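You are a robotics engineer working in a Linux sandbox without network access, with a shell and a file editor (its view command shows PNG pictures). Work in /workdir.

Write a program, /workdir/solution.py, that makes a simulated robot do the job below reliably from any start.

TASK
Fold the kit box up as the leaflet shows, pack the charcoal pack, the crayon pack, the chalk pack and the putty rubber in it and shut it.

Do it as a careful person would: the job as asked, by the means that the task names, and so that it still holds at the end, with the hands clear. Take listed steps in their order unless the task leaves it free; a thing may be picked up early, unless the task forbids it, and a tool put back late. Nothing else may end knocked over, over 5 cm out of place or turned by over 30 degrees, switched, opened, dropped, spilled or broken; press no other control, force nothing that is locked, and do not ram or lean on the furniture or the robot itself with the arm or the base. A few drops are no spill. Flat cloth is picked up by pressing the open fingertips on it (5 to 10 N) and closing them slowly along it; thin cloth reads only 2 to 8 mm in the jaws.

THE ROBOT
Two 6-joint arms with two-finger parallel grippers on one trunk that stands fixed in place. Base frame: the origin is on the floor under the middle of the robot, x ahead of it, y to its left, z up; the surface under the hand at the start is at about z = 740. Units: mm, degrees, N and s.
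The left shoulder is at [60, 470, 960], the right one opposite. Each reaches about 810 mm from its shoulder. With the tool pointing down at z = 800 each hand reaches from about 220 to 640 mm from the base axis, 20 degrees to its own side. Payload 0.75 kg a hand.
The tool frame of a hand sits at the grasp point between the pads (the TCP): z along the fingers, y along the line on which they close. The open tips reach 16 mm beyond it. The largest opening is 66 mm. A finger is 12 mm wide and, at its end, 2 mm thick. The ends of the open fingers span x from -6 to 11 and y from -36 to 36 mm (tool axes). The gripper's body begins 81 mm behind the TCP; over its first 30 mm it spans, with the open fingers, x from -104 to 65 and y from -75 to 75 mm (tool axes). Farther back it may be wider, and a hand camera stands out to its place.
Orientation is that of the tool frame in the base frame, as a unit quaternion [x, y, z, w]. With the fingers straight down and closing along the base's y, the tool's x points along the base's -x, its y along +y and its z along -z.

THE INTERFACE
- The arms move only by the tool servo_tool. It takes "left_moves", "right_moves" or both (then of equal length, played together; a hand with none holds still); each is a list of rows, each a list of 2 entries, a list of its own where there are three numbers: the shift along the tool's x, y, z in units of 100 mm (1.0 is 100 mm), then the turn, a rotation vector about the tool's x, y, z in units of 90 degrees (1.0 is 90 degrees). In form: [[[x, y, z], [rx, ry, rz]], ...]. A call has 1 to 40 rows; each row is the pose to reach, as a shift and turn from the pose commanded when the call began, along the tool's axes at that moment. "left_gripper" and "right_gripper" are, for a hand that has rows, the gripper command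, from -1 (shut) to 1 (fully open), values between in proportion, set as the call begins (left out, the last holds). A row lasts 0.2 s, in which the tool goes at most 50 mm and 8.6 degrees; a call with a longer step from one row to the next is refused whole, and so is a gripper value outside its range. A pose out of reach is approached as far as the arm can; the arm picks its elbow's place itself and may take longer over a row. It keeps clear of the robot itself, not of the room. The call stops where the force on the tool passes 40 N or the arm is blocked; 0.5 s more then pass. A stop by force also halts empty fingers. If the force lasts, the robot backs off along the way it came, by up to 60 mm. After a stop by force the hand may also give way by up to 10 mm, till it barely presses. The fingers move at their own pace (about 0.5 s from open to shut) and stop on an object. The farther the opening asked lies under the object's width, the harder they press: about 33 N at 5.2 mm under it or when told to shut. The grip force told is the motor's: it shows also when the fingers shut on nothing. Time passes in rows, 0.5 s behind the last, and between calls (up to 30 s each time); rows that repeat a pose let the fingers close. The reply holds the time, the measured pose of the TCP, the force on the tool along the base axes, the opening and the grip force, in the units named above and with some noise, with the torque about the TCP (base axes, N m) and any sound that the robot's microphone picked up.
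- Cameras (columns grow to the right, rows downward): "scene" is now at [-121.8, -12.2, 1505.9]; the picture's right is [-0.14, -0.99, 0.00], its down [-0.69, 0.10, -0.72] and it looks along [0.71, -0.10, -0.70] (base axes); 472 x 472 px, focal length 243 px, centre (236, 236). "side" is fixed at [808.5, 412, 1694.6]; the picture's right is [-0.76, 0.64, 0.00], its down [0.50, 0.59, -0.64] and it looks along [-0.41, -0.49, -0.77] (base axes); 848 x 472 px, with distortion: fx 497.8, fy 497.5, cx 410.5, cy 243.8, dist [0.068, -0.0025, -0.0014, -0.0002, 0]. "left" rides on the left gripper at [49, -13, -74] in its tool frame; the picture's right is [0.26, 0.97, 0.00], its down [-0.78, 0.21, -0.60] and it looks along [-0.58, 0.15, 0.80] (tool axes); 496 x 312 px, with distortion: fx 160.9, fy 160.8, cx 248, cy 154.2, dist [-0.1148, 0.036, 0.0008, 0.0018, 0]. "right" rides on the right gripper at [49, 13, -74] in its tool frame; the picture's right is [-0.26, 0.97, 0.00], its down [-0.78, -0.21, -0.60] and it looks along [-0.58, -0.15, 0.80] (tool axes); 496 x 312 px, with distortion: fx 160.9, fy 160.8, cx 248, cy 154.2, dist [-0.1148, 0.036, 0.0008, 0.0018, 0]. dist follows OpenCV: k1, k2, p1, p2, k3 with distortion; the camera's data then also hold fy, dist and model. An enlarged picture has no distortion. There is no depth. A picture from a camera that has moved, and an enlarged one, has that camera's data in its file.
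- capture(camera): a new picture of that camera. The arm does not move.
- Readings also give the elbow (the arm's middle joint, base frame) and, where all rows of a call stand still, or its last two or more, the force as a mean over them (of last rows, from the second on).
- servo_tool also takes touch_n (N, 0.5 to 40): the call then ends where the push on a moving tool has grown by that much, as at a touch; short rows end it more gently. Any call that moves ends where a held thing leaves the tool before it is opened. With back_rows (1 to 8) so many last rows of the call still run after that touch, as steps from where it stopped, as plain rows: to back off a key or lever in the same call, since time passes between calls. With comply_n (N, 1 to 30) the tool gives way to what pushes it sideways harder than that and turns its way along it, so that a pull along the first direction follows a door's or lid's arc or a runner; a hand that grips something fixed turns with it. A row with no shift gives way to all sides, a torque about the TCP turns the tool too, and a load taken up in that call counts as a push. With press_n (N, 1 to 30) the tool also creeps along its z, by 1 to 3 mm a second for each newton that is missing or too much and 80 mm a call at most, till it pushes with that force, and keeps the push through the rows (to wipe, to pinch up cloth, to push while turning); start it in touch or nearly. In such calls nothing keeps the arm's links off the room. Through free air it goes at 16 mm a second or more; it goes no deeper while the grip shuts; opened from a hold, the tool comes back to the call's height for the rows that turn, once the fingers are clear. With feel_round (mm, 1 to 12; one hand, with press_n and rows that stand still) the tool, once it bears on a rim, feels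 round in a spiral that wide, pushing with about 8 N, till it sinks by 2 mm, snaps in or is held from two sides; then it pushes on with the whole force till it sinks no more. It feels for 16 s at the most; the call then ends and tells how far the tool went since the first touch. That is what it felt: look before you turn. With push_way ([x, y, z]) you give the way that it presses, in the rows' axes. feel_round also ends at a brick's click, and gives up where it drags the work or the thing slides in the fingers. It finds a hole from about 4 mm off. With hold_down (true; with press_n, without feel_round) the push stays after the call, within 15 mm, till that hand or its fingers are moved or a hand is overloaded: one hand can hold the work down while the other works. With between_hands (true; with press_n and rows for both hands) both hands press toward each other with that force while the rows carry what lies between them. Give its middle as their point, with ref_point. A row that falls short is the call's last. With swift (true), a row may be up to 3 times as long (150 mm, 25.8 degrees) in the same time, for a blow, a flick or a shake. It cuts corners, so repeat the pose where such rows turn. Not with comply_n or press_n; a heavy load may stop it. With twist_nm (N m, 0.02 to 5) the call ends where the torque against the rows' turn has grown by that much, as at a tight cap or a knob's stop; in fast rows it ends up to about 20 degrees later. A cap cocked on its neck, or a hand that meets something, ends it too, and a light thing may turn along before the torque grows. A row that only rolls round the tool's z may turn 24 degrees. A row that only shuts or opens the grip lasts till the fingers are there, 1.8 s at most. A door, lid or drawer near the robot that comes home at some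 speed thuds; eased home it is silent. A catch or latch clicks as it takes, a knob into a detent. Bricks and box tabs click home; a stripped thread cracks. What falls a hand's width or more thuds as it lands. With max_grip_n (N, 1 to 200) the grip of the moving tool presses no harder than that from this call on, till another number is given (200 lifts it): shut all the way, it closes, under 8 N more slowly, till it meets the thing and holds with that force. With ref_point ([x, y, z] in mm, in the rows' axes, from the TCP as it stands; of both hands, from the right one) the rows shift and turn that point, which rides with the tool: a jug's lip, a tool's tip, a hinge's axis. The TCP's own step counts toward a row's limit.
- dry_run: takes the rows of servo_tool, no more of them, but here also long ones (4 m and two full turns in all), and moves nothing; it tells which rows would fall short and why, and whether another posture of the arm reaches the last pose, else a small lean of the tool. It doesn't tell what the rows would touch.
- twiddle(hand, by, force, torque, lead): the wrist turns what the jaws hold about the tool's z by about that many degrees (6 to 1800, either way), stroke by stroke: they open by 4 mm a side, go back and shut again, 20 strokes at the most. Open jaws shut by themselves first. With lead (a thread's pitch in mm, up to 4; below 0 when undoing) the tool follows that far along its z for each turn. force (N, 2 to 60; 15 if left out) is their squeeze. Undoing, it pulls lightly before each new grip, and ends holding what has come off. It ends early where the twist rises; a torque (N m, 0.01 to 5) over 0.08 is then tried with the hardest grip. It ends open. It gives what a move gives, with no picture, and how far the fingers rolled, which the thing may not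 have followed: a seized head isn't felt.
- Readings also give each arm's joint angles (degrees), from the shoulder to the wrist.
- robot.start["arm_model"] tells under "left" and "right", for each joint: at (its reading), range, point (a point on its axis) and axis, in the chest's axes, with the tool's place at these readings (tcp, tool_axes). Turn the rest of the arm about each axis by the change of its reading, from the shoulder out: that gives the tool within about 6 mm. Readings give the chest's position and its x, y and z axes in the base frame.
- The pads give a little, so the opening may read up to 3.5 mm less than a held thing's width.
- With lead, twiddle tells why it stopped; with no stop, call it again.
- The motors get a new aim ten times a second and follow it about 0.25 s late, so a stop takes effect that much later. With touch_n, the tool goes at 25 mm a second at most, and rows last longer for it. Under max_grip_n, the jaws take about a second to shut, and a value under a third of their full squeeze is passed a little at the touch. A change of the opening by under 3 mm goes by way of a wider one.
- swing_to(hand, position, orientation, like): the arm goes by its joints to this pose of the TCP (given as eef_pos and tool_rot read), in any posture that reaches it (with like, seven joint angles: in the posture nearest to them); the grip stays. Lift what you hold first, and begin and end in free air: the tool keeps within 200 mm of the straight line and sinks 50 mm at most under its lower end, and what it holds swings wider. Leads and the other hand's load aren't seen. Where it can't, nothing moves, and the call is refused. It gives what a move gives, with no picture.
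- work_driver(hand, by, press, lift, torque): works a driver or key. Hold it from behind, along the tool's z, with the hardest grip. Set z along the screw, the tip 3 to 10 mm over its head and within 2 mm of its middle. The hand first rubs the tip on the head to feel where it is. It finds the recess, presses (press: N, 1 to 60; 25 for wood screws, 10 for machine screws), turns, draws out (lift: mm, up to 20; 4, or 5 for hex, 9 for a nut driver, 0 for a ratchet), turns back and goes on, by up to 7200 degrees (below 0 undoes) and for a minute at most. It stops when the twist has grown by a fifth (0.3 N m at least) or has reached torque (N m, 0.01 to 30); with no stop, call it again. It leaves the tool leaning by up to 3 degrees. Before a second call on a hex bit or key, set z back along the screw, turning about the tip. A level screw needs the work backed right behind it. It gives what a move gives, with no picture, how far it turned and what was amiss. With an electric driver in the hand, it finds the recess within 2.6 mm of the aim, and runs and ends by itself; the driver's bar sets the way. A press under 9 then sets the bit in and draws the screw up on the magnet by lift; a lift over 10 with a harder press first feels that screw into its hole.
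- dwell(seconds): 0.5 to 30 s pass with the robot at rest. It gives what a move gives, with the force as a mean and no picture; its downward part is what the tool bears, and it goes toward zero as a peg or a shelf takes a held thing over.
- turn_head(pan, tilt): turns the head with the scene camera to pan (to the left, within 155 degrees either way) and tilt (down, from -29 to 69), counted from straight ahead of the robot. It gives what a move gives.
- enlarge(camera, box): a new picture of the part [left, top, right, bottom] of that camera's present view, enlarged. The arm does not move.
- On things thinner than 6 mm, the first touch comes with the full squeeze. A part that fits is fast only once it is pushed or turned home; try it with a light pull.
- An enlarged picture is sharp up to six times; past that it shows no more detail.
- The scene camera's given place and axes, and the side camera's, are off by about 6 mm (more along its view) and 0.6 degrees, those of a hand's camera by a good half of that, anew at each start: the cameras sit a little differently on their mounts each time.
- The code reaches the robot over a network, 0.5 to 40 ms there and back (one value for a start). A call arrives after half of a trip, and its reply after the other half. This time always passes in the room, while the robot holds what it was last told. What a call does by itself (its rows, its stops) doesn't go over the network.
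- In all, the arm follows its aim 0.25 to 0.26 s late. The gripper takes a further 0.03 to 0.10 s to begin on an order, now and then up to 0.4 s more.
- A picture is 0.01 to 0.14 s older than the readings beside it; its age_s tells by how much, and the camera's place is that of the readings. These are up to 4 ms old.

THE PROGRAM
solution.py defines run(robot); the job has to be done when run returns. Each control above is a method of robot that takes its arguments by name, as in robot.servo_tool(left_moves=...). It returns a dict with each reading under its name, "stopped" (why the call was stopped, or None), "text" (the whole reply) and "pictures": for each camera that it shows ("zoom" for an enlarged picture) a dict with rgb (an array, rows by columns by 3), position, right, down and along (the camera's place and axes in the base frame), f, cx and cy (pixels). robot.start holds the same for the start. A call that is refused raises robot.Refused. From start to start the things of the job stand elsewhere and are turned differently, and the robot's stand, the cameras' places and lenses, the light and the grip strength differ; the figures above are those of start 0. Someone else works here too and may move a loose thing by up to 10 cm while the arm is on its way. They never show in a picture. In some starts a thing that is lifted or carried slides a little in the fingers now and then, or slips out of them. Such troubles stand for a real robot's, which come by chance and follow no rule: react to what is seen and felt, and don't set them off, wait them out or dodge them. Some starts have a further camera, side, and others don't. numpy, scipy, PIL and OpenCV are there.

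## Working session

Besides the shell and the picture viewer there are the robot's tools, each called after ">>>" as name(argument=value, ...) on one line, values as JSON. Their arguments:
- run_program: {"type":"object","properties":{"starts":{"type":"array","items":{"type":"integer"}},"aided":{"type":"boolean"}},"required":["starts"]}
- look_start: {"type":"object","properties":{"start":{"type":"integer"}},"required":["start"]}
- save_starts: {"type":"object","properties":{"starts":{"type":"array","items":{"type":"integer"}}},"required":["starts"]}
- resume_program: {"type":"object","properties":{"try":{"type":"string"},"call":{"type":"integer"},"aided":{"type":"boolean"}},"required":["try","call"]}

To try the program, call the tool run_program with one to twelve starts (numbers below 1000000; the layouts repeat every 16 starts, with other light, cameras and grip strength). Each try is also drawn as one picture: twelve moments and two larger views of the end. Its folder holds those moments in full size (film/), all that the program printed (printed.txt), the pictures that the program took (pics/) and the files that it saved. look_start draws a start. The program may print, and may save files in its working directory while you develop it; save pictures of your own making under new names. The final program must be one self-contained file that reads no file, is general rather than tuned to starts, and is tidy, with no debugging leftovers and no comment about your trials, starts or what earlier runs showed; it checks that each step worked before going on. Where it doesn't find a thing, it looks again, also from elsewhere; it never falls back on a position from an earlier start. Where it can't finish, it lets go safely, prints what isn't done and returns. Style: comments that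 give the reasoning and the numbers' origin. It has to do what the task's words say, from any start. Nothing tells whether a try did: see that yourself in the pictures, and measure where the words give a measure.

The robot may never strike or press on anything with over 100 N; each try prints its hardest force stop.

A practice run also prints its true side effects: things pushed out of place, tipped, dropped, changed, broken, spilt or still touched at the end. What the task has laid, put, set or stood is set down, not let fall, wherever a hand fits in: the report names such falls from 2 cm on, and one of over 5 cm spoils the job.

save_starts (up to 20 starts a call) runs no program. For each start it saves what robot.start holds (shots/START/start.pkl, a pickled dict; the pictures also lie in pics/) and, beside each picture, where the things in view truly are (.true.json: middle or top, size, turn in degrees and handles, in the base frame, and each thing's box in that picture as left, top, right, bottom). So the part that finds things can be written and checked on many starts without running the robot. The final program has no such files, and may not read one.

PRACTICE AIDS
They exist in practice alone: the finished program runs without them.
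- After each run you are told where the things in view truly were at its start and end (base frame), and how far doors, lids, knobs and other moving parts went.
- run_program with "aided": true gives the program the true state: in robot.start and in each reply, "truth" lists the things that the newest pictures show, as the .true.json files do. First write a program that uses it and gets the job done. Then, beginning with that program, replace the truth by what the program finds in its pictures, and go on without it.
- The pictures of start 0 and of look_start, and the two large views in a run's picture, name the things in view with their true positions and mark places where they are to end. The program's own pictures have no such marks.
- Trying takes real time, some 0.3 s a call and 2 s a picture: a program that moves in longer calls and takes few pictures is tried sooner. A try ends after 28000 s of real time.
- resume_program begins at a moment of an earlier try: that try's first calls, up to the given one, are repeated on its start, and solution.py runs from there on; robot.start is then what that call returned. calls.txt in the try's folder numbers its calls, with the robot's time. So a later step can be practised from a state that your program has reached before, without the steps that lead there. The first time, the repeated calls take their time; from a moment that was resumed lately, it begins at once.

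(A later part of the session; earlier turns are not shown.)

```bash
cd /workdir; cat src/f_fold.py
```

```text
WIDTH = {'side+': 53, 'side-': 53, 'wing+': 45, 'wing-': 45, 'flap': 45, 'inner': 52}      # from crease to free edge
TILT = 27.
PRESS = 25.
# A crease is stiff for its first 15 degrees and then gives way at a steady torque, so of several creases in a row
# only the most loaded one bends.  The tables give angles of the front wall, its top and the inner wall.
FRONT = 'front', 'top', 'inner'
LIFT = [(0, 1, 4), (10, 5, 9), (25, 8, 13)]                          # on one finger's pad, till it can be pinched
CURL = [(25, 8, 13), (0, 4, 42), (0, 5, 85), (0, 6, 129), (30, 6, 99), (80, 3, 52), (50, 3, 60)]      # in the pinch
# Between the open fingers; with how far from its crease the inner wall is touched, and the tilt of the tool.
ROLL = [(40, 2, 62, 35, 60), (55, 3, 80, 36, 60), (70, 4, 76, 37, 58), (82, 4, 78, 37, 45), (83, 8, 108, 36, 20),
        (86, 35, 118, 36, 4), (90, 90, 90, 37, 0)]


class Folder(Handler):

    def spots(self, name):
        """Places along a crease at which to take its panel, with their costs."""
        reach = 0 if name == 'inner' else 60 if 'side' in name else 30
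        return [(spot, abs(spot) / 15) for spot in range(-reach, reach + 1, 30)]

    def plan_crack(self, box, name):
        hinge, out, _ = box.crease(name)
        span = WIDTH[name] + 10

        def maker(spot, flip, lean):
            def pose(tilt, inward=0., down=0., shove=0.):
                """The tool is tilted about the inner fingertip, which stands 11 mm inside the crease."""
                tip = hinge + spot * np.cross(UP, out) - (11 + inward) * out + (HALF + 5.5 * abs(sind(lean))) * UP
                return tip_at(tip, tilted(out, tilt, flip) @ about_y(lean), -flip * span / 2, -down * UP - shove * out)
            return pose

        return self.best([Plan(hand, [(make(0, -7), box), (make(TILT), box)], span, abs(lean) / 6 + cost, make)
                          for hand, (spot, cost), flip, lean in product(self.hands, self.spots(name), (1, -1), (0, 12, -12))
                          for make in [maker(spot, flip, lean)]], NAMES)

    def crack(self, name):
        """Gives a flat panel a first bend, after which its edge stays high enough for a fingertip to get under it.

        One fingertip presses the card down beside the crease, the other is closed on the cut edge and takes it up by
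        friction as the tool tilts.  The edge slips at about 1.5 degrees for each newton on it, and 30 degrees are
        needed.  So the hand also shoves the box along the table: then the friction of the arm's joints cannot take
        the force off the edge.
        """
        box = self.known.box
        plan = self.plan_crack(box, name)
        hand, pose, span, out = plan.hand, plan.make, plan.opening, box.crease(name)[1]
        level = -np.degrees(np.arcsin(CARD_TOP / span))              # one tip on the card, the other on the table
        start, seat = (shifted(pose(level - 2, inward), span * sind(2) * UP) for inward in (-7, 0))
        self.make_room(plan)
        self.bring([(hand, backed(start), span)])
        # The outer tip first runs along the table against the edge, which puts the inner one right whatever the error.
        self.move(hand, [shifted(start, 7 * UP), start], step=14)
        self.move(hand, [start._replace(push=-2 * UP), seat._replace(push=-2 * UP - 3 * out)], step=4)
        self.move(hand, [pose(level - 1, 0, 4, 3), pose(level - 1, 0, PRESS, 6)])
        down = PRESS + np.clip(PRESS - 1 - hand.force[2], 0, 12)     # a stretched arm loses much of it to friction
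        # The load passes to the inner tip while the fingers close slowly, so that the outer one bites low on the edge.
        self.move(hand, [pose(tilt, 0, down, 8) for tilt in np.linspace(level - .7, level + 2, 6)], span - 18, max_grip_n=4)
        self.trace(hand, 'closed', name, True)
        tilts = np.r_[level + 2:3:.7, 3:TILT:1.4, [TILT] * 8]
        way = [pose(tilt, tilt / 5, down, 10) for tilt in tilts]
        self.move(hand, way[:8], span - 22, max_grip_n=15)
        self.trace(hand, 'begun', name, True)
        self.move(hand, way[8:15])
        self.trace(hand, 'half', name, True)
        self.move(hand, way[15:])
        self.trace(hand, 'tilted', name, True)
        slipped = hand.width < WIDTH[name] - 10
        self.move(hand, [shifted(hand.now, 0), shifted(hand.now, 12 * UP)], span, max_grip_n=200)
        self.move(hand, [backed(hand.aim)])
        self.known.set_crease(name, 2 if slipped else 11, 4)
        self.known.place_box(*(box.origin - 10 * out)[:2], box.yaw, 7)
        return hand

    def plan_sweep(self, box, name, held):
        (hinge, out, _), parent = box.crease(name), PANELS[name][0]

        def maker(spot, flip, lean, tilt):
            R = tilted(-out, tilt, -flip) @ about_y(lean)
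            face = out * sind(tilt + 4) + UP * cosd(tilt + 4)            # the pad leans out by 4 degrees

            def pose(angle, along=0., across=0.):
                """The fingertip reaches 13 mm past the edge, and pushes along the panel and across it."""
                e, n = out * cosd(angle) + UP * sind(angle), UP * cosd(angle) - out * sind(angle)
                tip = hinge + spot * np.cross(UP, out) + WIDTH[name] * e - HALF * n - 13 * (face if angle < 86 - tilt else e)
                tip[2] = max(tip[2], TABLE)
                return tip_at(tip + 5.5 * abs(sind(lean)) * (face if angle < 90 else -n), R, flip * SLACK / 2,
                              across * n - along * e)
            return pose

        stages = [(angle, box.but({name: angle})) for angle in (40, 75, 110, held)]
        strokes = [Plan(hand, [(shifted(make(box.angles[name]), 10 * out), box)] + [(make(angle), b) for angle, b in stages],
                        SLACK, abs(lean) / 10 + cost + (14 - tilt) / 5, make)
                   for hand, (spot, cost), flip, lean, tilt
                   in product(self.hands, self.spots(name), (1, -1), (0, 20, -20, 35, -35), (7, 14))
                   for make in [maker(spot, flip, lean, tilt)]]
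        # The other hand presses on the neighbouring panel, clear of where this one comes down.
        (u, v), (du, dv) = PANELS[name][1:3]
        spots = [(u - far * du + aside * dv, v - far * dv + aside * du, far / 30 + abs(aside) / 15)
                 for far, aside in product((75, 110, 140), (0, 30, -30, 60, -60))]
        return self.best_pair(strokes, [n for n in NAMES if hangs_on(n, name)] + [parent],
                              self.holds(parent, spots, [box] + [b for _, b in stages]), [parent])

    def sweep(self, name, wanted):
        """Bends a panel on over with the pad of one finger, so far that it springs back to the wanted angle."""
        box, held = self.known.box, held_for(wanted) + 4             # the fingers and the box give way by 4 degrees
        stroke, hold = self.plan_sweep(box, name, held)
        hand, pose, out, start = stroke.hand, stroke.make, box.crease(name)[1], box.angles[name]
        spot = self.take_places(stroke, hold, shifted(stroke.stations[0][0], UP))
        arc = np.linspace(start, held, int((held - start) / 8) + 2)
        force = 14.
        self.held_move(hand, spot, [pose(angle, 5 * (angle < 55), min(2 + (angle - start) / 7, force)) for angle in arc], step=8)
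        for _ in range(4):
            miss = (pose(held).p - hand.now.p) @ (UP * cosd(held) - out * sind(held))
            force = np.clip(force + miss, 0, 22)
            self.held_move(hand, spot, [pose(held, 0, force)] * 7)
        self.trace(hand, 'held %.0f by %.1f N' % (held, force), name, True)
        self.held_move(hand, spot, [pose(angle) for angle in np.linspace(held, wanted - 15, 7)], step=14)
        self.let_go()
        self.known.set_crease(name, wanted, 12)
        for ear in CREASES:
            if PANELS[ear][0] == name:           # their feet were pressed on the front and back walls
                self.known.set_crease(ear, -10, 15)
        self.known.place_box(*self.known.state[BOX_AT:CREASE_AT], 5)
        return hand

    def plan_ear(self, box, name, held):
        hinge, out, inward = box.crease(name)
        rise, start = np.cross(out, inward) * np.sign(np.cross(out, inward)[2]), box.angles[name]

        def maker(swings, lean, flip):
            def pose(angle, force=0., clear=0.):
                """A high push would tip the side wall in, and the ear's foot would catch in the next crease."""
                e, n = out * cosd(angle) + inward * sind(angle), inward * cosd(angle) - out * sind(angle)
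                swing, far = np.interp(angle, (25, 100), swings), np.interp(angle, (25, 70), (52, 46))
                R = tilted(-out * cosd(swing) - unit(inward * [1, 1, 0]) * sind(swing), lean, flip)
                return against(hinge - 17 * rise + far * e - HALF * n, n, R, 0, force, clear)
            return pose

        stages = [(angle, box.but({name: angle})) for angle in (25, 60, 100, held)]
        strokes = [Plan(hand, [(make(start, 0, 18), box)] + [(make(angle), b) for angle, b in stages], 0,
                        (first + 40) / 4 + abs(last - 20) / 10 + (lean - 33) / 5, make)
                   for hand, first, last, lean, flip in product(self.hands, (-40, -25, -10, 5), (0, 20), (33, 42), (1, -1))
                   for make in [maker((first, last), lean, flip)]]
        strokes = [plan for plan in strokes if self.room(plan.hand.spheres(plan.stations[0][0], 0), box, ['front', 'back']) > 2]
        end = np.sign(PANELS[name][1][1])
        spots = [(u, -end * v, abs(u) / 30 + v / 30) for u, v in product((0, 40, -40), (0, 30, 55))]
        return self.best_pair(strokes, [name, PANELS[name][0], 'base', 'front', 'back'],
                              self.holds('base', spots, [b for _, b in stages[-2:]]), ['base'])

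    def fold_ear(self, name, wanted):
        """Pushes an ear round its upright crease with the shut fingers, tips first."""
        box, held = self.known.box, held_for(wanted)
        stroke, hold = self.plan_ear(box, name, held)
        hand, pose, start = stroke.hand, stroke.make, box.angles[name]
        spot = self.take_places(stroke, hold, stroke.stations[0][0])
        force = 5.
        self.held_move(hand, spot, [pose(angle, force * (angle - start) / (held - start))
                                    for angle in np.linspace(start, held, int((held - start) / 8) + 2)])
        for _ in range(4):
            miss = (pose(held).p - hand.now.p) @ pose(held, 1).push
            force = np.clip(force + miss, -4, 14)
            self.held_move(hand, spot, [pose(held, force)] * 7)
        self.trace(hand, 'held %.0f by %.1f N' % (held, force), [name, PANELS[name][0]], True)
        self.held_move(hand, spot, [pose(angle) for angle in np.linspace(held, wanted - 25, 6)], step=14)
        self.let_go()
        self.known.set_crease(name, wanted, 10)
        self.known.place_box(*self.known.state[BOX_AT:CREASE_AT], 4)
        return hand

    def plan_square(self, box):
        def plans(name):
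            hinge, out, _ = box.crease(name)
            away = (WIDTH[name] * max(cosd(box.angles[name]), 0) + 14) * out
            for hand, v, tilt, flip, lean in product(self.hands, (0, 50, -50), (0, 12), (1, -1), (0, 20, -20)):
                # The finger's back slopes by 22 degrees, and meets the wall's top edge 15 mm over the tip.
                point = hinge + v * np.cross(UP, out) + 38 * UP + (15 * sind(22 - tilt) - 5) * out
                pose = against(point, -out, tilted(-out, tilt, flip) @ about_y(lean))
                yield Plan(hand, [(pose, box), (shifted(pose, away), box)], 0, abs(v) / 30 + abs(lean) / 10)

        return self.best_pair(plans('side+'), NAMES, plans('side-'), NAMES)

    def square_sides(self):
        """Pushes both sides upright at once.  A crease has some 8 degrees of play, which folding the ears takes up
        outward; then the ears stand too high for the front to be rolled over them."""
        plans = self.plan_square(self.known.box)
        hands, (inner, outer) = [plan.hand for plan in plans], zip(*([pose for pose, _ in plan.stations] for plan in plans))
        self.bring([(hand, backed(pose), 0) for hand, pose in zip(hands, outer)])
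        self.move_together(hands, [outer], 18)
        self.move_together(hands, [inner] * 4, 6)
        for hand in hands: self.trace(hand, 'squared', ['side+', 'side-'], True)
        self.move_together(hands, [outer, [backed(pose) for pose in outer]])
        self.known.place_box(*self.known.state[BOX_AT:CREASE_AT], 5)

    def plan_curl(self, box):
        inward = box.way(0, 1)
        pad = UP * sind(41) - inward * cosd(41)                          # up along the lower finger's pad

        def maker(u, flip, lean):
            def lift(stage, along=0., across=0.):
                """Pose with the inner wall's edge on the lower finger's pad, and the box as it is then."""
                b = box.but(dict(zip(FRONT, along_table(LIFT, stage))))
                edge, (_, to_crease, normal) = b.on('inner', u, -213, -HALF), b.frames['inner'][0].T
                tip = edge - (min(14, (edge[2] - TABLE - 1) / pad[2]) - 5.5 * abs(sind(lean))) * pad
                return tip_at(tip, tilted(inward, 45, flip) @ about_y(lean), -flip * 11, along * to_crease + across * normal), b

            def pinch(stage, down=0., across=0.):
                """Pose with the inner wall between the pads, their tips 7 mm from its crease, and the box."""
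                angles = along_table(CURL, stage)
                b = box.but(dict(zip(FRONT, angles)))
                return tip_at(b.on('inner', u, -168.4 - 5.5 * abs(sind(lean))), tilted(inward, 90 - sum(angles), flip) @ about_y(lean),
                              0, across * b.frames['front'][0][:, 2] - down * UP), b
            return lift, pinch

        strokes = [Plan(hand, [(shifted(lift(0)[0], -12 * inward), box)] + [pinch(stage) for stage in (1, 2, 3, 4, 5)],
                        22, abs(lean) / 6 + abs(u) / 15, (lift, pinch))
                   for hand, u, flip, lean in product(self.hands, (0, 15, -15), (1, -1), (0, 12, -12))
                   for lift, pinch in [maker(u, flip, lean)]]
        spots = [(u, v, abs(u) / 30 + v / 15) for u, v in product((0, 40, -40), (0, 20, 40, 60))]
        return self.best_pair(strokes, NAMES, self.holds('base', spots, [box]), ['base'])

    def curl_front(self):
        """Bends the inner wall's crease well over and then the front wall's, which leaves them a hook."""
        box = self.known.box
        stroke, hold = self.plan_curl(box)
        hand, (lift, pinch), inward = stroke.hand, stroke.make, box.way(0, 1)
        spot = self.take_places(stroke, hold, stroke.stations[0][0])
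        names = ['front', 'top', 'inner', 'front ear+', 'front ear-', 'side+', 'side-']
        self.held_move(hand, spot, [lift(0, 3)[0]] + [lift(k, 3 * (k < 1.5), 1 + 1.5 * k)[0] for k in np.linspace(0, 2, 9)], step=6)
        self.trace(hand, 'lift 2', names, True)
        self.held_move(hand, spot, [shifted(pinch(0)[0], 8 * pinch(0)[1].frames['inner'][0][:, 2]), pinch(0)[0]])
        self.held_move(hand, spot, [hand.aim] * 3, 0, max_grip_n=200)
        self.trace(hand, 'pinched', names, True)
        self.held_move(hand, spot, [pinch(k, 18 * k)[0] for k in np.linspace(0, 1, 5)])
        self.trace(hand, 'down', names, True)
        self.held_move(hand, spot, [pinch(k, 18)[0] for k in np.linspace(1, 2, 5)])
        self.trace(hand, 'upright', names, True)
        self.held_move(hand, spot, [pinch(k, 18)[0] for k in np.r_[2:3:.25, [3] * 25]])
        self.trace(hand, 'over', names, True)
        self.held_move(hand, spot, [pinch(k, 0, 4)[0] for k in np.linspace(3, 4, 5)])
        self.trace(hand, 'rising', names, True)
        self.held_move(hand, spot, [pinch(k, 0, 6)[0] for k in np.r_[4:5:.2, [5] * 18]])
        self.trace(hand, 'risen', names, True)
        self.held_move(hand, spot, [pinch(k)[0] for k in np.linspace(5, 6, 4)], step=15)
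        self.held_move(hand, spot, [hand.aim] * 2 + [shifted(hand.aim, -55 * hand.aim.R[:, 2])], 40, step=20)
        self.trace(hand, 'free', names, True)
        self.let_go()
        for name, angle in zip(FRONT, ROLL[0]):
            self.known.set_crease(name, angle, 8)
        self.known.place_box(*self.known.state[BOX_AT:CREASE_AT], 5)
        return hand

    def plan_roll(self, box):
        inward = box.way(0, 1)

        def maker(u, flip, lean):
            def roll(stage, force=0.):
                """Pose, box and opening with the upper tip on the inner wall and the lower behind the front wall."""
                *angles, far, tilt = along_table(ROLL, stage)
                b = box.but(dict(zip(FRONT, angles)))
                point, normal = b.on('inner', u, -161.4 - far, -HALF), b.frames['inner'][0][:, 2]
                outside, wall = b.on('front', u, -140, -HALF), b.frames['front'][0][:, 2]
                opening = 47 if stage <= 3 else (point - outside) @ wall / (wall @ (inward * cosd(tilt) + UP * sind(tilt))) + 1
                return against(point, normal, tilted(inward, tilt, flip) @ about_y(lean), flip * opening / 2, force), b, opening
            return roll

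        strokes = [Plan(hand, [(shifted(roll(0)[0], -30 * inward), box)] + [roll(stage)[:2] for stage in (1, 3, 4, 6)],
                        46, abs(lean) / 6 + abs(u) / 15, roll)
                   for hand, u, flip, lean in product(self.hands, (0, 20, -20), (1, -1), (0, 15, -15))
                   for roll in [maker(u, flip, lean)]]
        spots = [(u, v, abs(u) / 30 + v / 30) for u, v in product((0, 40, -40), (0, 30, 55))]
        return self.best_pair(strokes, NAMES, self.holds('base', spots, [b for _, b in strokes[0].stations]), ['base'])

    def plan_press(self, box, hand, pinch):
        """How a hand can press on the rolled wall with the back of a finger, beside the other one's pinch."""
        box, plans = box.but(dict.fromkeys(FRONT, 90)), []
        for u, tilt, swing, flip in product((-75, -55, 55, 75), (45, 55), (0, 20, -20, 35, -35), (1, -1)):
            toward = about_z(swing) @ box.way(0, -1)
            pose = tip_at(box.at(u, -95, 58) + 10 * toward + (2 - 10 * sind(68 - tilt)) * UP, tilted(toward, tilt, flip))
            gap = min(gap_between(hand.spheres(each, 0), pinch) for each in (pose, shifted(pose, 20 * UP)))
            if gap > 2:
                plans.append(Plan(hand, [(pose, box)], 0, abs(u) / 15 + abs(swing) / 15 - min(gap, 20) / 2))
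        return self.best(plans, FRONT)

    def roll_front(self):
        """Raises the front wall, and rolls its top and the inner wall over the ears till the tabs are home."""
        box = self.known.box
        stroke, hold = self.plan_roll(box)
        hand, roll = stroke.hand, stroke.make
        spot = self.take_places(stroke, hold, stroke.stations[0][0])
        names = ['front', 'top', 'inner', 'front ear+', 'front ear-', 'side+', 'side-']
        for last, stage in zip((0, 1, 2, 3, 4, 4.5, 5), (1, 2, 3, 4, 4.5, 5, 6)):
            way = [roll(k, np.interp(k, (0, 1, 4, 5, 6), (0, 3, 6, 6, 0)))[0] for k in np.linspace(last, stage, 4)]
            self.held_move(hand, spot, way[bool(last):], roll(stage)[2] if stage < 6 else 0, step=10, max_grip_n=15)
            self.trace(hand, 'stage %.2f (%.0f)' % (stage, roll(stage)[2]), names, stage > 5)
        self.held_move(hand, spot, [hand.aim] * 5, 0, max_grip_n=200)
        self.trace(hand, 'pinched', names, True)
        self.move(hand, [shifted(hand.now, 0)])
        other = hold.hand
        top = self.plan_press(box, other, hand.spheres(opening=10)).stations[0][0]
        self.move(other, [spot, backed(spot), shifted(top, 18 * UP - 25 * top.R[:, 2] * [1, 1, 0]), shifted(top, 12 * UP), top])
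        self.trace(other, 'on top', names, True)
        for force in (8, 16, 22, 28):
            self.move(other, [top._replace(push=-force * UP)] * 8)
            self.trace(other, 'pressed %d' % force, names, True)
        self.move(hand, [hand.aim] * 3, 24)
        self.trace(hand, 'opened', names, True)
        self.move(other, [top, shifted(top, 15 * UP)])
        self.trace(hand, 'unpressed', names, True)
        self.let_go()
        for name in FRONT:
            self.known.set_crease(name, 90, 5)
        self.known.place_box(*self.known.state[BOX_AT:CREASE_AT], 5)
        return hand
```

```bash
cd /workdir; cat src/a_geom.py src/b_card.py src/d_move.py
```

```text
"""Folds the kit box, packs the four packs in it and shuts it.

Lengths are in mm, angles in degrees, forces in N.  Positions are true ones in the base frame; the arms' readings
are corrected by a calibration that is made on the flat blank at the beginning.
"""
from collections import namedtuple
from copy import copy
from itertools import product

import cv2
import numpy as np
from scipy.optimize import least_squares
from scipy.spatial.transform import Rotation

TABLE = 740.
UP = np.array([0., 0., 1.])


class Trouble(Exception):
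    """A step did not go as planned.  The hands withdraw and the step is planned anew from a fresh look."""


class NoWay(Trouble):
    """Something stands in a hand's way."""


def unit(v):
    v = np.asarray(v, float)
    return v / np.linalg.norm(v)


def sind(a):
    return np.sin(np.radians(a))


def cosd(a):
    return np.cos(np.radians(a))


def wrap(a, period=360.):
    return (a + period / 2) % period - period / 2


def turn(vector):
    """Rotation matrix of a rotation vector in degrees."""
    return Rotation.from_rotvec(np.radians(vector)).as_matrix()


def turn_of(R):
    return np.degrees(Rotation.from_matrix(R).as_rotvec())


def about_y(a):
    c, s = cosd(a), sind(a)
    return np.array([[c, 0, s], [0, 1, 0], [-s, 0, c]])


def about_z(a):
    c, s = cosd(a), sind(a)
    return np.array([[c, -s, 0], [s, c, 0], [0, 0, 1]])


def tool_frame(z, y):
    """Tool orientation with the fingers along z, closing as nearly along y as they can."""
    z = unit(z)
    y = unit(y - np.dot(y, z) * z)
    return np.column_stack([np.cross(y, z), y, z])


# ---------------------------------------------------------------------------------------------------- the arms
# Link lengths and joint ranges (less a little) are those of robot.start["arm_model"]; the wrist is kept off its
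# straight, singular posture.  "side" is +1 for the left arm and -1 for the right one, whose rolling joints count
# the other way round.
UPPER_ARM = np.array([59.55, 0., 300.])
FOREARM = 300.
WRIST_TO_TCP = 199.7
JOINT_RANGE = np.array([[-172, 172], [-102, 68], [4, 176], [-150, 150], [10, 122], [-168, 168.]])
STIFFNESS = np.array([8., 5.2, 7.5, 1.8, 3.4, 1.])   # N m per degree by which a joint trails its command


def shoulder(side):
    return np.array([60., 470. * side, 960.])


def arm_chain(side, q):
    """TCP, tool orientation, and each joint's axis and a point on it."""
    A = about_z(-side * q[0])
    B = A @ about_y(q[1])
    C = B @ about_y(q[2])
    D = C @ about_z(-side * q[3])
    R = D @ about_y(q[4]) @ about_z(-side * q[5])
    s = shoulder(side)
    elbow = s + B @ UPPER_ARM
    wrist = elbow + FOREARM * C[:, 2]
    axes = np.array([-side * UP, A[:, 1], A[:, 1], -side * C[:, 2], D[:, 1], -side * R[:, 2]])
    return wrist + WRIST_TO_TCP * R[:, 2], R, axes, np.array([s, s, elbow, wrist, wrist, wrist])


def arm_joints(side, p, R):
    """Joint angles for a pose with the wrist bent down, and their margin to the ends of range and reach."""
    w = p - WRIST_TO_TCP * R[:, 2] - shoulder(side)
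    upper, kink = np.linalg.norm(UPPER_ARM), np.degrees(np.arctan2(UPPER_ARM[0], UPPER_ARM[2]))
    reach = np.linalg.norm(w)
    bend = np.degrees(np.arccos(np.clip((reach ** 2 - upper ** 2 - FOREARM ** 2) / (2 * upper * FOREARM), -1, 1)))
    pan = np.degrees(np.arctan2(w[1], w[0]))
    lift = np.degrees(np.arctan2(np.hypot(w[0], w[1]), w[2])
                      - np.arctan2(FOREARM * sind(bend), upper + FOREARM * cosd(bend)))
    M = (about_z(pan) @ about_y(lift + bend)).T @ R
    q = np.r_[-side * pan, lift - kink, bend + kink, np.degrees(
        [-side * np.arctan2(M[1, 2], M[0, 2]), np.arccos(np.clip(M[2, 2], -1, 1)),
         -side * np.arctan2(M[2, 1], -M[2, 0])])]
    # The last 10 mm of reach leave the elbow nearly straight; 3 mm of reach count as a degree.
    return q, min(np.min(q - JOINT_RANGE[:, 0]), np.min(JOINT_RANGE[:, 1] - q), (596 - reach) / 3)


def joint_load(side, q):
    """Degrees by which gravity pulls each joint off its command, and half the play that its friction leaves.

    The factors (degrees per metre of lever) were fitted to readings against commands in free air.
    """
    _, R, axes, at = arm_chain(side, q)
    elbow, wrist = at[2], at[3]
    hand = wrist + 100 * R[:, 2]

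    def lever(i, point):
        d = point - at[i]
        return (axes[i, 1] * d[0] - axes[i, 0] * d[1]) / 1000

    sag = np.array([0, .32 * lever(1, elbow) + 1.23 * lever(1, wrist) + 1.46 * lever(1, hand),
                    .28 * lever(2, wrist) + 1.07 * lever(2, hand), 4.3 * lever(3, hand), 2.1 * lever(4, hand), 0])
    return sag, np.array([.16, .28 + 1.7 * abs(lever(1, hand)), .42, .17, .28, .18])


def fingertip(y=0.):
    """Middle of a fingertip's end in the tool frame; y is half the opening, signed for the finger meant."""
    return np.array([2.5, y, 16.])


FINGER = ((2, 10, 6), (4, -8, 12), (8, -35, 19), (12, -65, 25))     # spheres: outward of the pad, along z, radius


def hand_spheres(side, p, R, opening):
    """Centres and radii of spheres that cover the gripper (the interface gives its size) and the forearm."""
    y = opening / 2
    parts = np.array([[0, s * (y + d), z, r] for s in (1, -1) for d, z, r in FINGER]
                     + [[0, 50, -100, 27], [0, -50, -100, 27], [0, 0, -108, 38], [48, 0, -82, 22], [-76, 0, -108, 32],
                        [-42, 0, -118, 30], [0, 0, -155, 42], [0, 0, -200, 40]], float)
    at = arm_chain(side, arm_joints(side, p, R)[0])[3]
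    forearm = [at[3] + (at[2] - at[3]) * k for k in (.2, .4, .6, .8, 1)]
    return np.vstack([p + parts[:, :3] @ R.T, forearm]), np.r_[parts[:, 3], [38] * 5]


def gap_between(a, b):
    """Gap between the spheres of two arms, less the 18 mm that the robot itself keeps between them."""
    return np.min(np.linalg.norm(a[0][:, None] - b[0], axis=2) - a[1][:, None] - b[1]) - 18


# ---------------------------------------------------------------------------------------------------- the blank
# Box axes: the origin lies on the table under the middle of the base, v runs toward the lid, u across.
# The outlines were measured on pictures of the flat blank.
HALF = 1.5                                           # half the card's thickness


def mirrored(outline):
    return [(-u, v) for u, v in outline[::-1]]


def both_halves(outline):
    return outline + mirrored(outline)


SIDE = [(96.5, -98.5), (149.6, -98.5), (149.6, 98.5), (96.5, 98.5)]
BACK_EAR = [(100.2, 98.2), (147.9, 98.2), (147.9, 138.2), (137.9, 157.9), (100.2, 157.9)]
FRONT_EAR = [(u, -v) for u, v in BACK_EAR[::-1]]
WING = [(91.9, 160), (102, 162.1), (110.3, 168.2), (119.4, 178.1), (127.7, 191.3), (137, 208.7), (137, 323.5),
        (91.9, 340.5)]
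# name: (panel that it hangs on, a point of its crease, way from the crease to its free edge, outline)
PANELS = {
    'base': (None, None, None, both_halves([(96.5, -101.5), (96.5, 101.5)])),
    'side+': ('base', (96.5, 0), (1, 0), SIDE),
    'side-': ('base', (-96.5, 0), (-1, 0), mirrored(SIDE)),
    'front ear+': ('side+', (124, -98.2), (0, -1), FRONT_EAR),
    'front ear-': ('side-', (-124, -98.2), (0, -1), mirrored(FRONT_EAR)),
    'back ear+': ('side+', (124, 98.2), (0, 1), BACK_EAR),
    'back ear-': ('side-', (-124, 98.2), (0, 1), mirrored(BACK_EAR)),
    'front': ('base', (0, -101.5), (0, -1), both_halves([(97.9, -154.6), (97.9, -101.5)])),
    'top': ('front', (0, -154.6), (0, -1), both_halves([(93.7, -161.4), (93.7, -154.6)])),
    'inner': ('top', (0, -161.4), (0, -1), both_halves(
        [(34.6, -213), (36.8, -216), (68.4, -216), (70.3, -213), (90.5, -213), (93.7, -161.4)])),
    'back': ('base', (0, 101.5), (0, 1), both_halves([(96.5, 101.5), (96.5, 154.6)])),
    'lid': ('back', (0, 154.6), (0, 1), both_halves([(91.9, 154.6), (91.9, 347.6)])),
    'wing+': ('lid', (91.9, 266), (1, 0), WING),
    'wing-': ('lid', (-91.9, 266), (-1, 0), mirrored(WING)),
    'flap': ('lid', (0, 347.6), (0, 1), both_halves([(86.5, 347.6), (75.5, 392.6)])),
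}
NAMES = list(PANELS)
CREASES = NAMES[1:]


def edge_points():
    """Points every 5 mm round all panels: their panel's number, flat position and outward direction."""
    found = []
    for i, (_, _, _, outline) in enumerate(PANELS.values()):
        corners = np.array(outline, float)
        for a, b in zip(corners, np.roll(corners, -1, 0)):
            count, along = int(np.linalg.norm(b - a) / 5), unit(b - a)
            found += [[i, *(a + (b - a) * (j + .5) / count), 0, along[1], -along[0], 0] for j in range(count)]
    found = np.array(found)
    return found[:, 0].astype(int), found[:, 1:4], found[:, 4:]


def half_planes(outline):
    """Outward directions and distances of the sides of an outline's hull, repeated to make eight of them."""
    hull = cv2.convexHull(np.float32(outline))[:, 0].astype(float)
    along = np.roll(hull, -1, 0) - hull
    outward = np.c_[along[:, 1], -along[:, 0]] / np.linalg.norm(along, axis=1)[:, None]
    return np.resize(outward, (8, 2)).T, np.resize(np.sum(outward * hull, 1), (1, 8))


def hangs_on(name, crease):
    return name is not None and (name == crease or hangs_on(PANELS[name][0], crease))


EDGE_PANEL, EDGE_POINT, EDGE_OUTWARD = edge_points()
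OUTWARD, LIMIT = (np.array(part) for part in zip(*(half_planes(panel[3]) for panel in PANELS.values())))
MOVED_BY = np.array([[hangs_on(name, crease) for crease in CREASES] for name in NAMES])


class Box:
    """The blank at some place with its creases at some angles (0 flat, 90 as in the shut box)."""

    def __init__(self, x, y, yaw, angles):
        self.origin, self.yaw, self.axes = np.array([x, y, TABLE]), yaw, about_z(yaw)
        self.angles = {name: angles.get(name, 0.) for name in CREASES}
        # For each panel, rotation and shift from flat box coordinates to the base frame.
        self.frames = {'base': (self.axes, self.origin + HALF * UP)}
        for name in CREASES:
            parent, point, (du, dv), _ = PANELS[name]
            fold, point = turn(np.array([dv, -du, 0]) * self.angles[name]), np.r_[point, 0.]
            R, t = self.frames[parent]
            self.frames[name] = R @ fold, t + R @ (point - fold @ point)
        self.turns, self.shifts = (np.array(part) for part in zip(*self.frames.values()))

    def but(self, angles):
        return Box(*self.origin[:2], self.yaw, {**self.angles, **angles})

    def at(self, u, v, z=0.):
        return self.origin + self.axes @ [u, v, z]

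    def way(self, u, v, z=0.):
        return self.axes @ [u, v, z]

    def local(self, point):
        return (point - self.origin) @ self.axes

    def on(self, name, u, v, z=0.):
        """Where the point of a panel now is that lies at (u, v), z over the card's middle, in the flat blank."""
        R, t = self.frames[name]
        return t + R @ [u, v, z]

    def crease(self, name):
        """A point of the crease, the way in which the panel runs when flat, and the way in which it folds."""
        parent, point, way, _ = PANELS[name]
        R = self.frames[parent][0]
        return self.on(parent, *point), R @ np.r_[way, 0.], R[:, 2]

    def edges(self):
        """The edge points with their outward directions and their panels' normals."""
        R, t = self.turns[EDGE_PANEL], self.shifts[EDGE_PANEL]
        return np.einsum('nij,nj->ni', R, EDGE_POINT) + t, np.einsum('nij,nj->ni', R, EDGE_OUTWARD), R[:, :, 2]

    def first_hit(self, eye, rays):
        """For each ray, the multiple of its length at which it first meets a panel (infinite if it meets none)."""
        start, ways = (eye - self.shifts[:, None]) @ self.turns, rays @ self.turns
        far = -start[..., 2] / np.where(np.abs(ways[..., 2]) < 1e-9, 1e-9, ways[..., 2])
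        inside = np.all((start[..., :2] + far[..., None] * ways[..., :2]) @ OUTWARD < LIMIT, 2)
        return np.min(np.where(inside & (far > 0), far, np.inf), 0)

    def gaps(self, spheres):
        """Gaps between the panels (rows) and spheres (columns)."""
        flat = (spheres[0] - self.shifts[:, None]) @ self.turns
        beside = np.maximum(np.max(flat[..., :2] @ OUTWARD - LIMIT, 2), 0)
        return np.hypot(beside, flat[..., 2]) - spheres[1] - HALF

# ---------------------------------------------------------------------------------------------------- moving
OPEN = 66.
# A true pose of the TCP, with the force that the hand is to exert there.
Pose = namedtuple('Pose', 'p R push', defaults=[np.zeros(3)])


def tip_at(point, R, y=0., push=(0., 0., 0.)):
    """The pose that brings a fingertip (see fingertip) to a point."""
    return Pose(point - R @ fingertip(y), R, np.array(push, float))


def shifted(pose, by):
    """The pose moved by a vector, exerting no force."""
    return Pose(pose.p + by, pose.R)


def backed(pose):
    """The pose from which a hand comes down on the work and to which it withdraws: its tips clear the 53 mm walls."""
    return shifted(pose, 70 * UP - 15 * pose.R[:, 2])


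def between(a, b, share):
    return Pose(a.p + share * (b.p - a.p), a.R @ turn(share * turn_of(a.R.T @ b.R)), a.push + share * (b.push - a.push))


def in_rows(start, way, shift, rotation):
    """Fills in a way (lists of one pose a hand) so that no row shifts or turns more than this, or adds over 6 N."""
    rows = [start]
    for station in way:
        pairs = list(zip(rows[-1], station))
        count = int(np.ceil(max(max(1, np.linalg.norm(b.p - a.p) / shift, np.linalg.norm(b.push - a.push) / 6,
                                    np.linalg.norm(turn_of(a.R.T @ b.R)) / rotation) for a, b in pairs)))
        rows += [[between(a, b, (i + 1) / count) for a, b in pairs] for i in range(count)]
    return rows[1:]


class Hand:
    """One arm: what is read of it, where it is meant to be, and the command that brings it there."""

    def __init__(self, name, known):
        self.name, self.side, self.known = name, 1 if name == 'left' else -1, known
        self.opening = OPEN
        self.play = np.zeros(6)          # which side of its friction band each joint was last driven to, -1 to 1

    def note(self, reply):
        self.read = arm_joints(self.side, np.array(reply[self.name + '_eef_pos'], float),
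                               Rotation.from_quat(reply[self.name + '_tool_rot']).as_matrix())[0]
        self.width = reply[self.name + '_width']
        self.force = np.array(reply[self.name + '_ft_force'], float)

    @property
    def zero(self):
        return self.known.state[ARM_AT[self.name]:][:6]

    @property
    def now(self):
        return Pose(*arm_chain(self.side, true_joints(self.side, self.read, self.zero))[:2])

    def restart(self):
        """Takes the arm's command to be where it stands, as at the start or after a stop."""
        self.aim, self.joints, self.play = self.now, self.read, np.zeros(6)
        self.sent = Pose(*arm_chain(self.side, self.read - joint_load(self.side, self.read)[0])[:2])
        self.adrift = True

    def command(self, pose):
        """The command for a true pose, ahead of it by what gravity, friction and the push take off the soft joints."""
        q = arm_joints(self.side, pose.p, pose.R)[0]
        _, _, axes, at = arm_chain(self.side, q)
        sag, friction = joint_load(self.side, q)
        q = q - self.zero - FLEX * sag
        self.play = np.clip(self.play + (q - self.joints) / .15, -1, 1)
        self.aim, self.joints = pose, q
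        torque = np.sum(axes * np.cross(pose.p - at, pose.push), 1) / 1000
        return Pose(*arm_chain(self.side, q - sag + self.play * friction + torque / STIFFNESS)[:2])

    def margin(self, pose):
        return arm_joints(self.side, pose.p, pose.R)[1]

    def spheres(self, pose=None, opening=None):
        pose = pose or self.now
        return hand_spheres(self.side, pose.p, pose.R, self.opening if opening is None else opening)


class Rig:
    """Both arms, and what they must keep clear of."""

    def __init__(self, robot):
        self.robot, self.known = robot, Estimate()
        self.hands = Hand('left', self.known), Hand('right', self.known)
        self.leaflet = None              # a point of its foot, and the way from there into it
        self.box_found = False
        for hand in self.hands:
            hand.note(robot.start)
            hand.restart()

    def call(self, control, **arguments):
        reply = getattr(self.robot, control)(**arguments)
        if 'left_eef_pos' in reply:
            for hand in self.hands:
                hand.note(reply)
        return reply

    def other(self, hand):
        return self.hands[hand is self.hands[0]]

    def move(self, hand, way, opening=None, step=20., **options):
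        """Moves a hand along straight lines through the poses, by step mm a row, and returns the last reply."""
        if opening is not None:
            hand.opening = opening
            options[hand.name + '_gripper'] = float(np.clip(2 * opening / OPEN - 1, -1, 1))
        return self.move_together([hand], [[pose] for pose in way], step, **options)

    def move_together(self, hands, way, step=20., go_on=3, **options):
        """Like move, but each station of the way holds a pose for each of the hands."""
        poses = in_rows([hand.aim for hand in hands], way, step, 7.5)
        for i, hand in enumerate(hands):
            if min(hand.margin(row[i]) for row in poses) < min(-2, hand.margin(hand.aim) - 1):
                raise Trouble('a pose is out of reach')
        commands = in_rows([hand.sent for hand in hands], [[hand.command(pose) for hand, pose in zip(hands, row)]
                                                           for row in poses], 49, 8.5)     # the limits for a row
        for first in range(0, len(commands), 40):
            part = commands[first:first + 40]
            for i, hand in enumerate(hands):
                p, R, _ = hand.sent
                options[hand.name + '_moves'] = [
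                    [((row[i].p - p) @ R / 100).tolist(), (turn_of(R.T @ row[i].R) / 90).tolist()] for row in part]
            reply = self.call('servo_tool', **options)
            for hand, pose in zip(hands, part[-1]):
                hand.sent = pose
            if reply['stopped'] or 'as far as the arm can' in reply['text']:
                for hand in self.hands:
                    hand.restart()
                # Card that touches both fingers in passing counts as a held thing to the robot.
                if 'left the tool' in str(reply['stopped']) and go_on:
                    done = np.argmin([np.linalg.norm(row[0].p - hands[0].aim.p) for row in poses])
                    return self.move_together(hands, poses[done:], step, go_on - 1, **options)
                raise Trouble(reply['stopped'] or 'a pose was not reached')
        return reply

    def grip(self, hand, opening, force=200):
        return self.move(hand, [hand.aim] * 4, opening, max_grip_n=force)

    def wait(self, seconds):
        return self.call('dwell', seconds=float(seconds))

    def room(self, spheres, box=None, touched=()):
        """Least gap from a hand to the table, the robot's plate, the leaflet and the card that it is not to touch."""
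        centres, radii = spheres
        fingers = 2 * len(FINGER)
        # The plate that carries the arms ends at x = 185 and z = 838; a command lies up to 10 mm beside the hand, 30 below it.
        gaps = [np.min(centres[fingers:, 2] - radii[fingers:]) - TABLE,
                np.min(np.maximum(centres[:, 0] - 195, centres[:, 2] - 868) - radii)]
        if self.box_found:
            card = (box or self.known.box).gaps(spheres)
            card[[NAMES.index(name) for name in touched], :fingers] = np.inf
            gaps.append(np.min(card))
        if self.leaflet is not None:
            # It is 420 mm wide and 300 mm high, and leans back by about a quarter of its height.
            foot, into = self.leaflet
            off = centres - foot
            gaps.append(np.min(np.max([.25 * off[:, 2] - off @ into, off[:, 2] - 300,
                                       np.abs(off @ np.cross(UP, into)) - 220], 0) - radii))
        return min(gaps)

    def clearance(self, hand, pose, opening=None):
        """Least gap from a hand at this pose to anything, the other arm included."""
        spheres = hand.spheres(pose, opening)
        return min(self.room(spheres), gap_between(spheres, self.other(hand).spheres()))

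    def clearances(self, hand, pose, opening):
        """Gaps to the things, to the other arm, and from the fingertips to 14 mm over the table."""
        spheres = hand.spheres(pose, opening)
        return np.array([self.room(spheres), gap_between(spheres, self.other(hand).spheres()), pose.p[2] - TABLE - 30])

    def route(self, hand, goal, height):
        """Poses to the goal, evenly by the joints, at this height over the table at least."""
        stations = [hand.aim] + [shifted(pose, max(0, TABLE + height - pose.p[2]) * UP) for pose in (hand.aim, goal)]
        joints = [arm_joints(hand.side, pose.p, pose.R)[0] for pose in stations + [goal]]
        for q in joints[1:3]:
            q[2] = max(q[2], 36)         # a raised pose may be out of reach; the elbow stays bent all the same
            q[:] = np.clip(q, *JOINT_RANGE.T)
        poses = []
        for a, b in zip(joints, joints[1:]):
            fine = [Pose(*arm_chain(hand.side, a + (b - a) * k)[:2]) for k in np.linspace(0, 1, 9)]
            count = int(np.ceil(8 * max(max(np.linalg.norm(d.p - c.p) / 42, np.linalg.norm(turn_of(c.R.T @ d.R)) / 7.4)
                                        for c, d in zip(fine, fine[1:])) - .05))
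            poses += [Pose(*arm_chain(hand.side, a + (b - a) * (i + 1) / count)[:2]) for i in range(count)]
        return poses[:-1] + [goal]

    def travel(self, hand, goal, opening=None, height=0):
        """Goes through free air to a pose, by the lowest way that is clear."""
        wide = max(hand.opening, opening or 0)
        ends = np.array([self.clearances(hand, pose, wide) for pose in (hand.aim, goal)])
        if ends[1, 1] < 0:
            raise NoWay('the other hand is in the way')
        need = np.minimum(ends.min(0), 20) - 3
        for over in (height, 130, 190, 260, 330):
            poses = self.route(hand, goal, max(over, height))
            if all(np.all(self.clearances(hand, pose, wide) >= need) for pose in poses):
                break
        else:
            raise NoWay('no clear way for the %s hand' % hand.name)
        self.move(hand, poses, opening, step=45)
        if hand.adrift and self.clearance(hand, goal) > 40 and goal.p[2] > TABLE + 100:
            self.anchor(hand)

    def anchor(self, hand):
        """Rows are relative to the last command, so an unknown one is replaced here by an absolute one."""
        try:
            self.call('swing_to', hand=hand.name, position=hand.sent.p.tolist(),
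                      orientation=Rotation.from_matrix(hand.sent.R).as_quat().tolist(),
                      like=np.insert(hand.read, 2, 0).tolist())
            hand.adrift = False
        except self.robot.Refused:
            pass

    def park(self, hand):
        """Beside the table's middle and high up, where the hand hides nothing from the scene camera."""
        goal = Pose(np.array([280., 520. * hand.side, 1020.]), tool_frame(-UP, np.array([0., 1., 0.])))
        if hand.adrift or np.linalg.norm(hand.aim.p - goal.p) > 20:
            self.travel(hand, goal)
```

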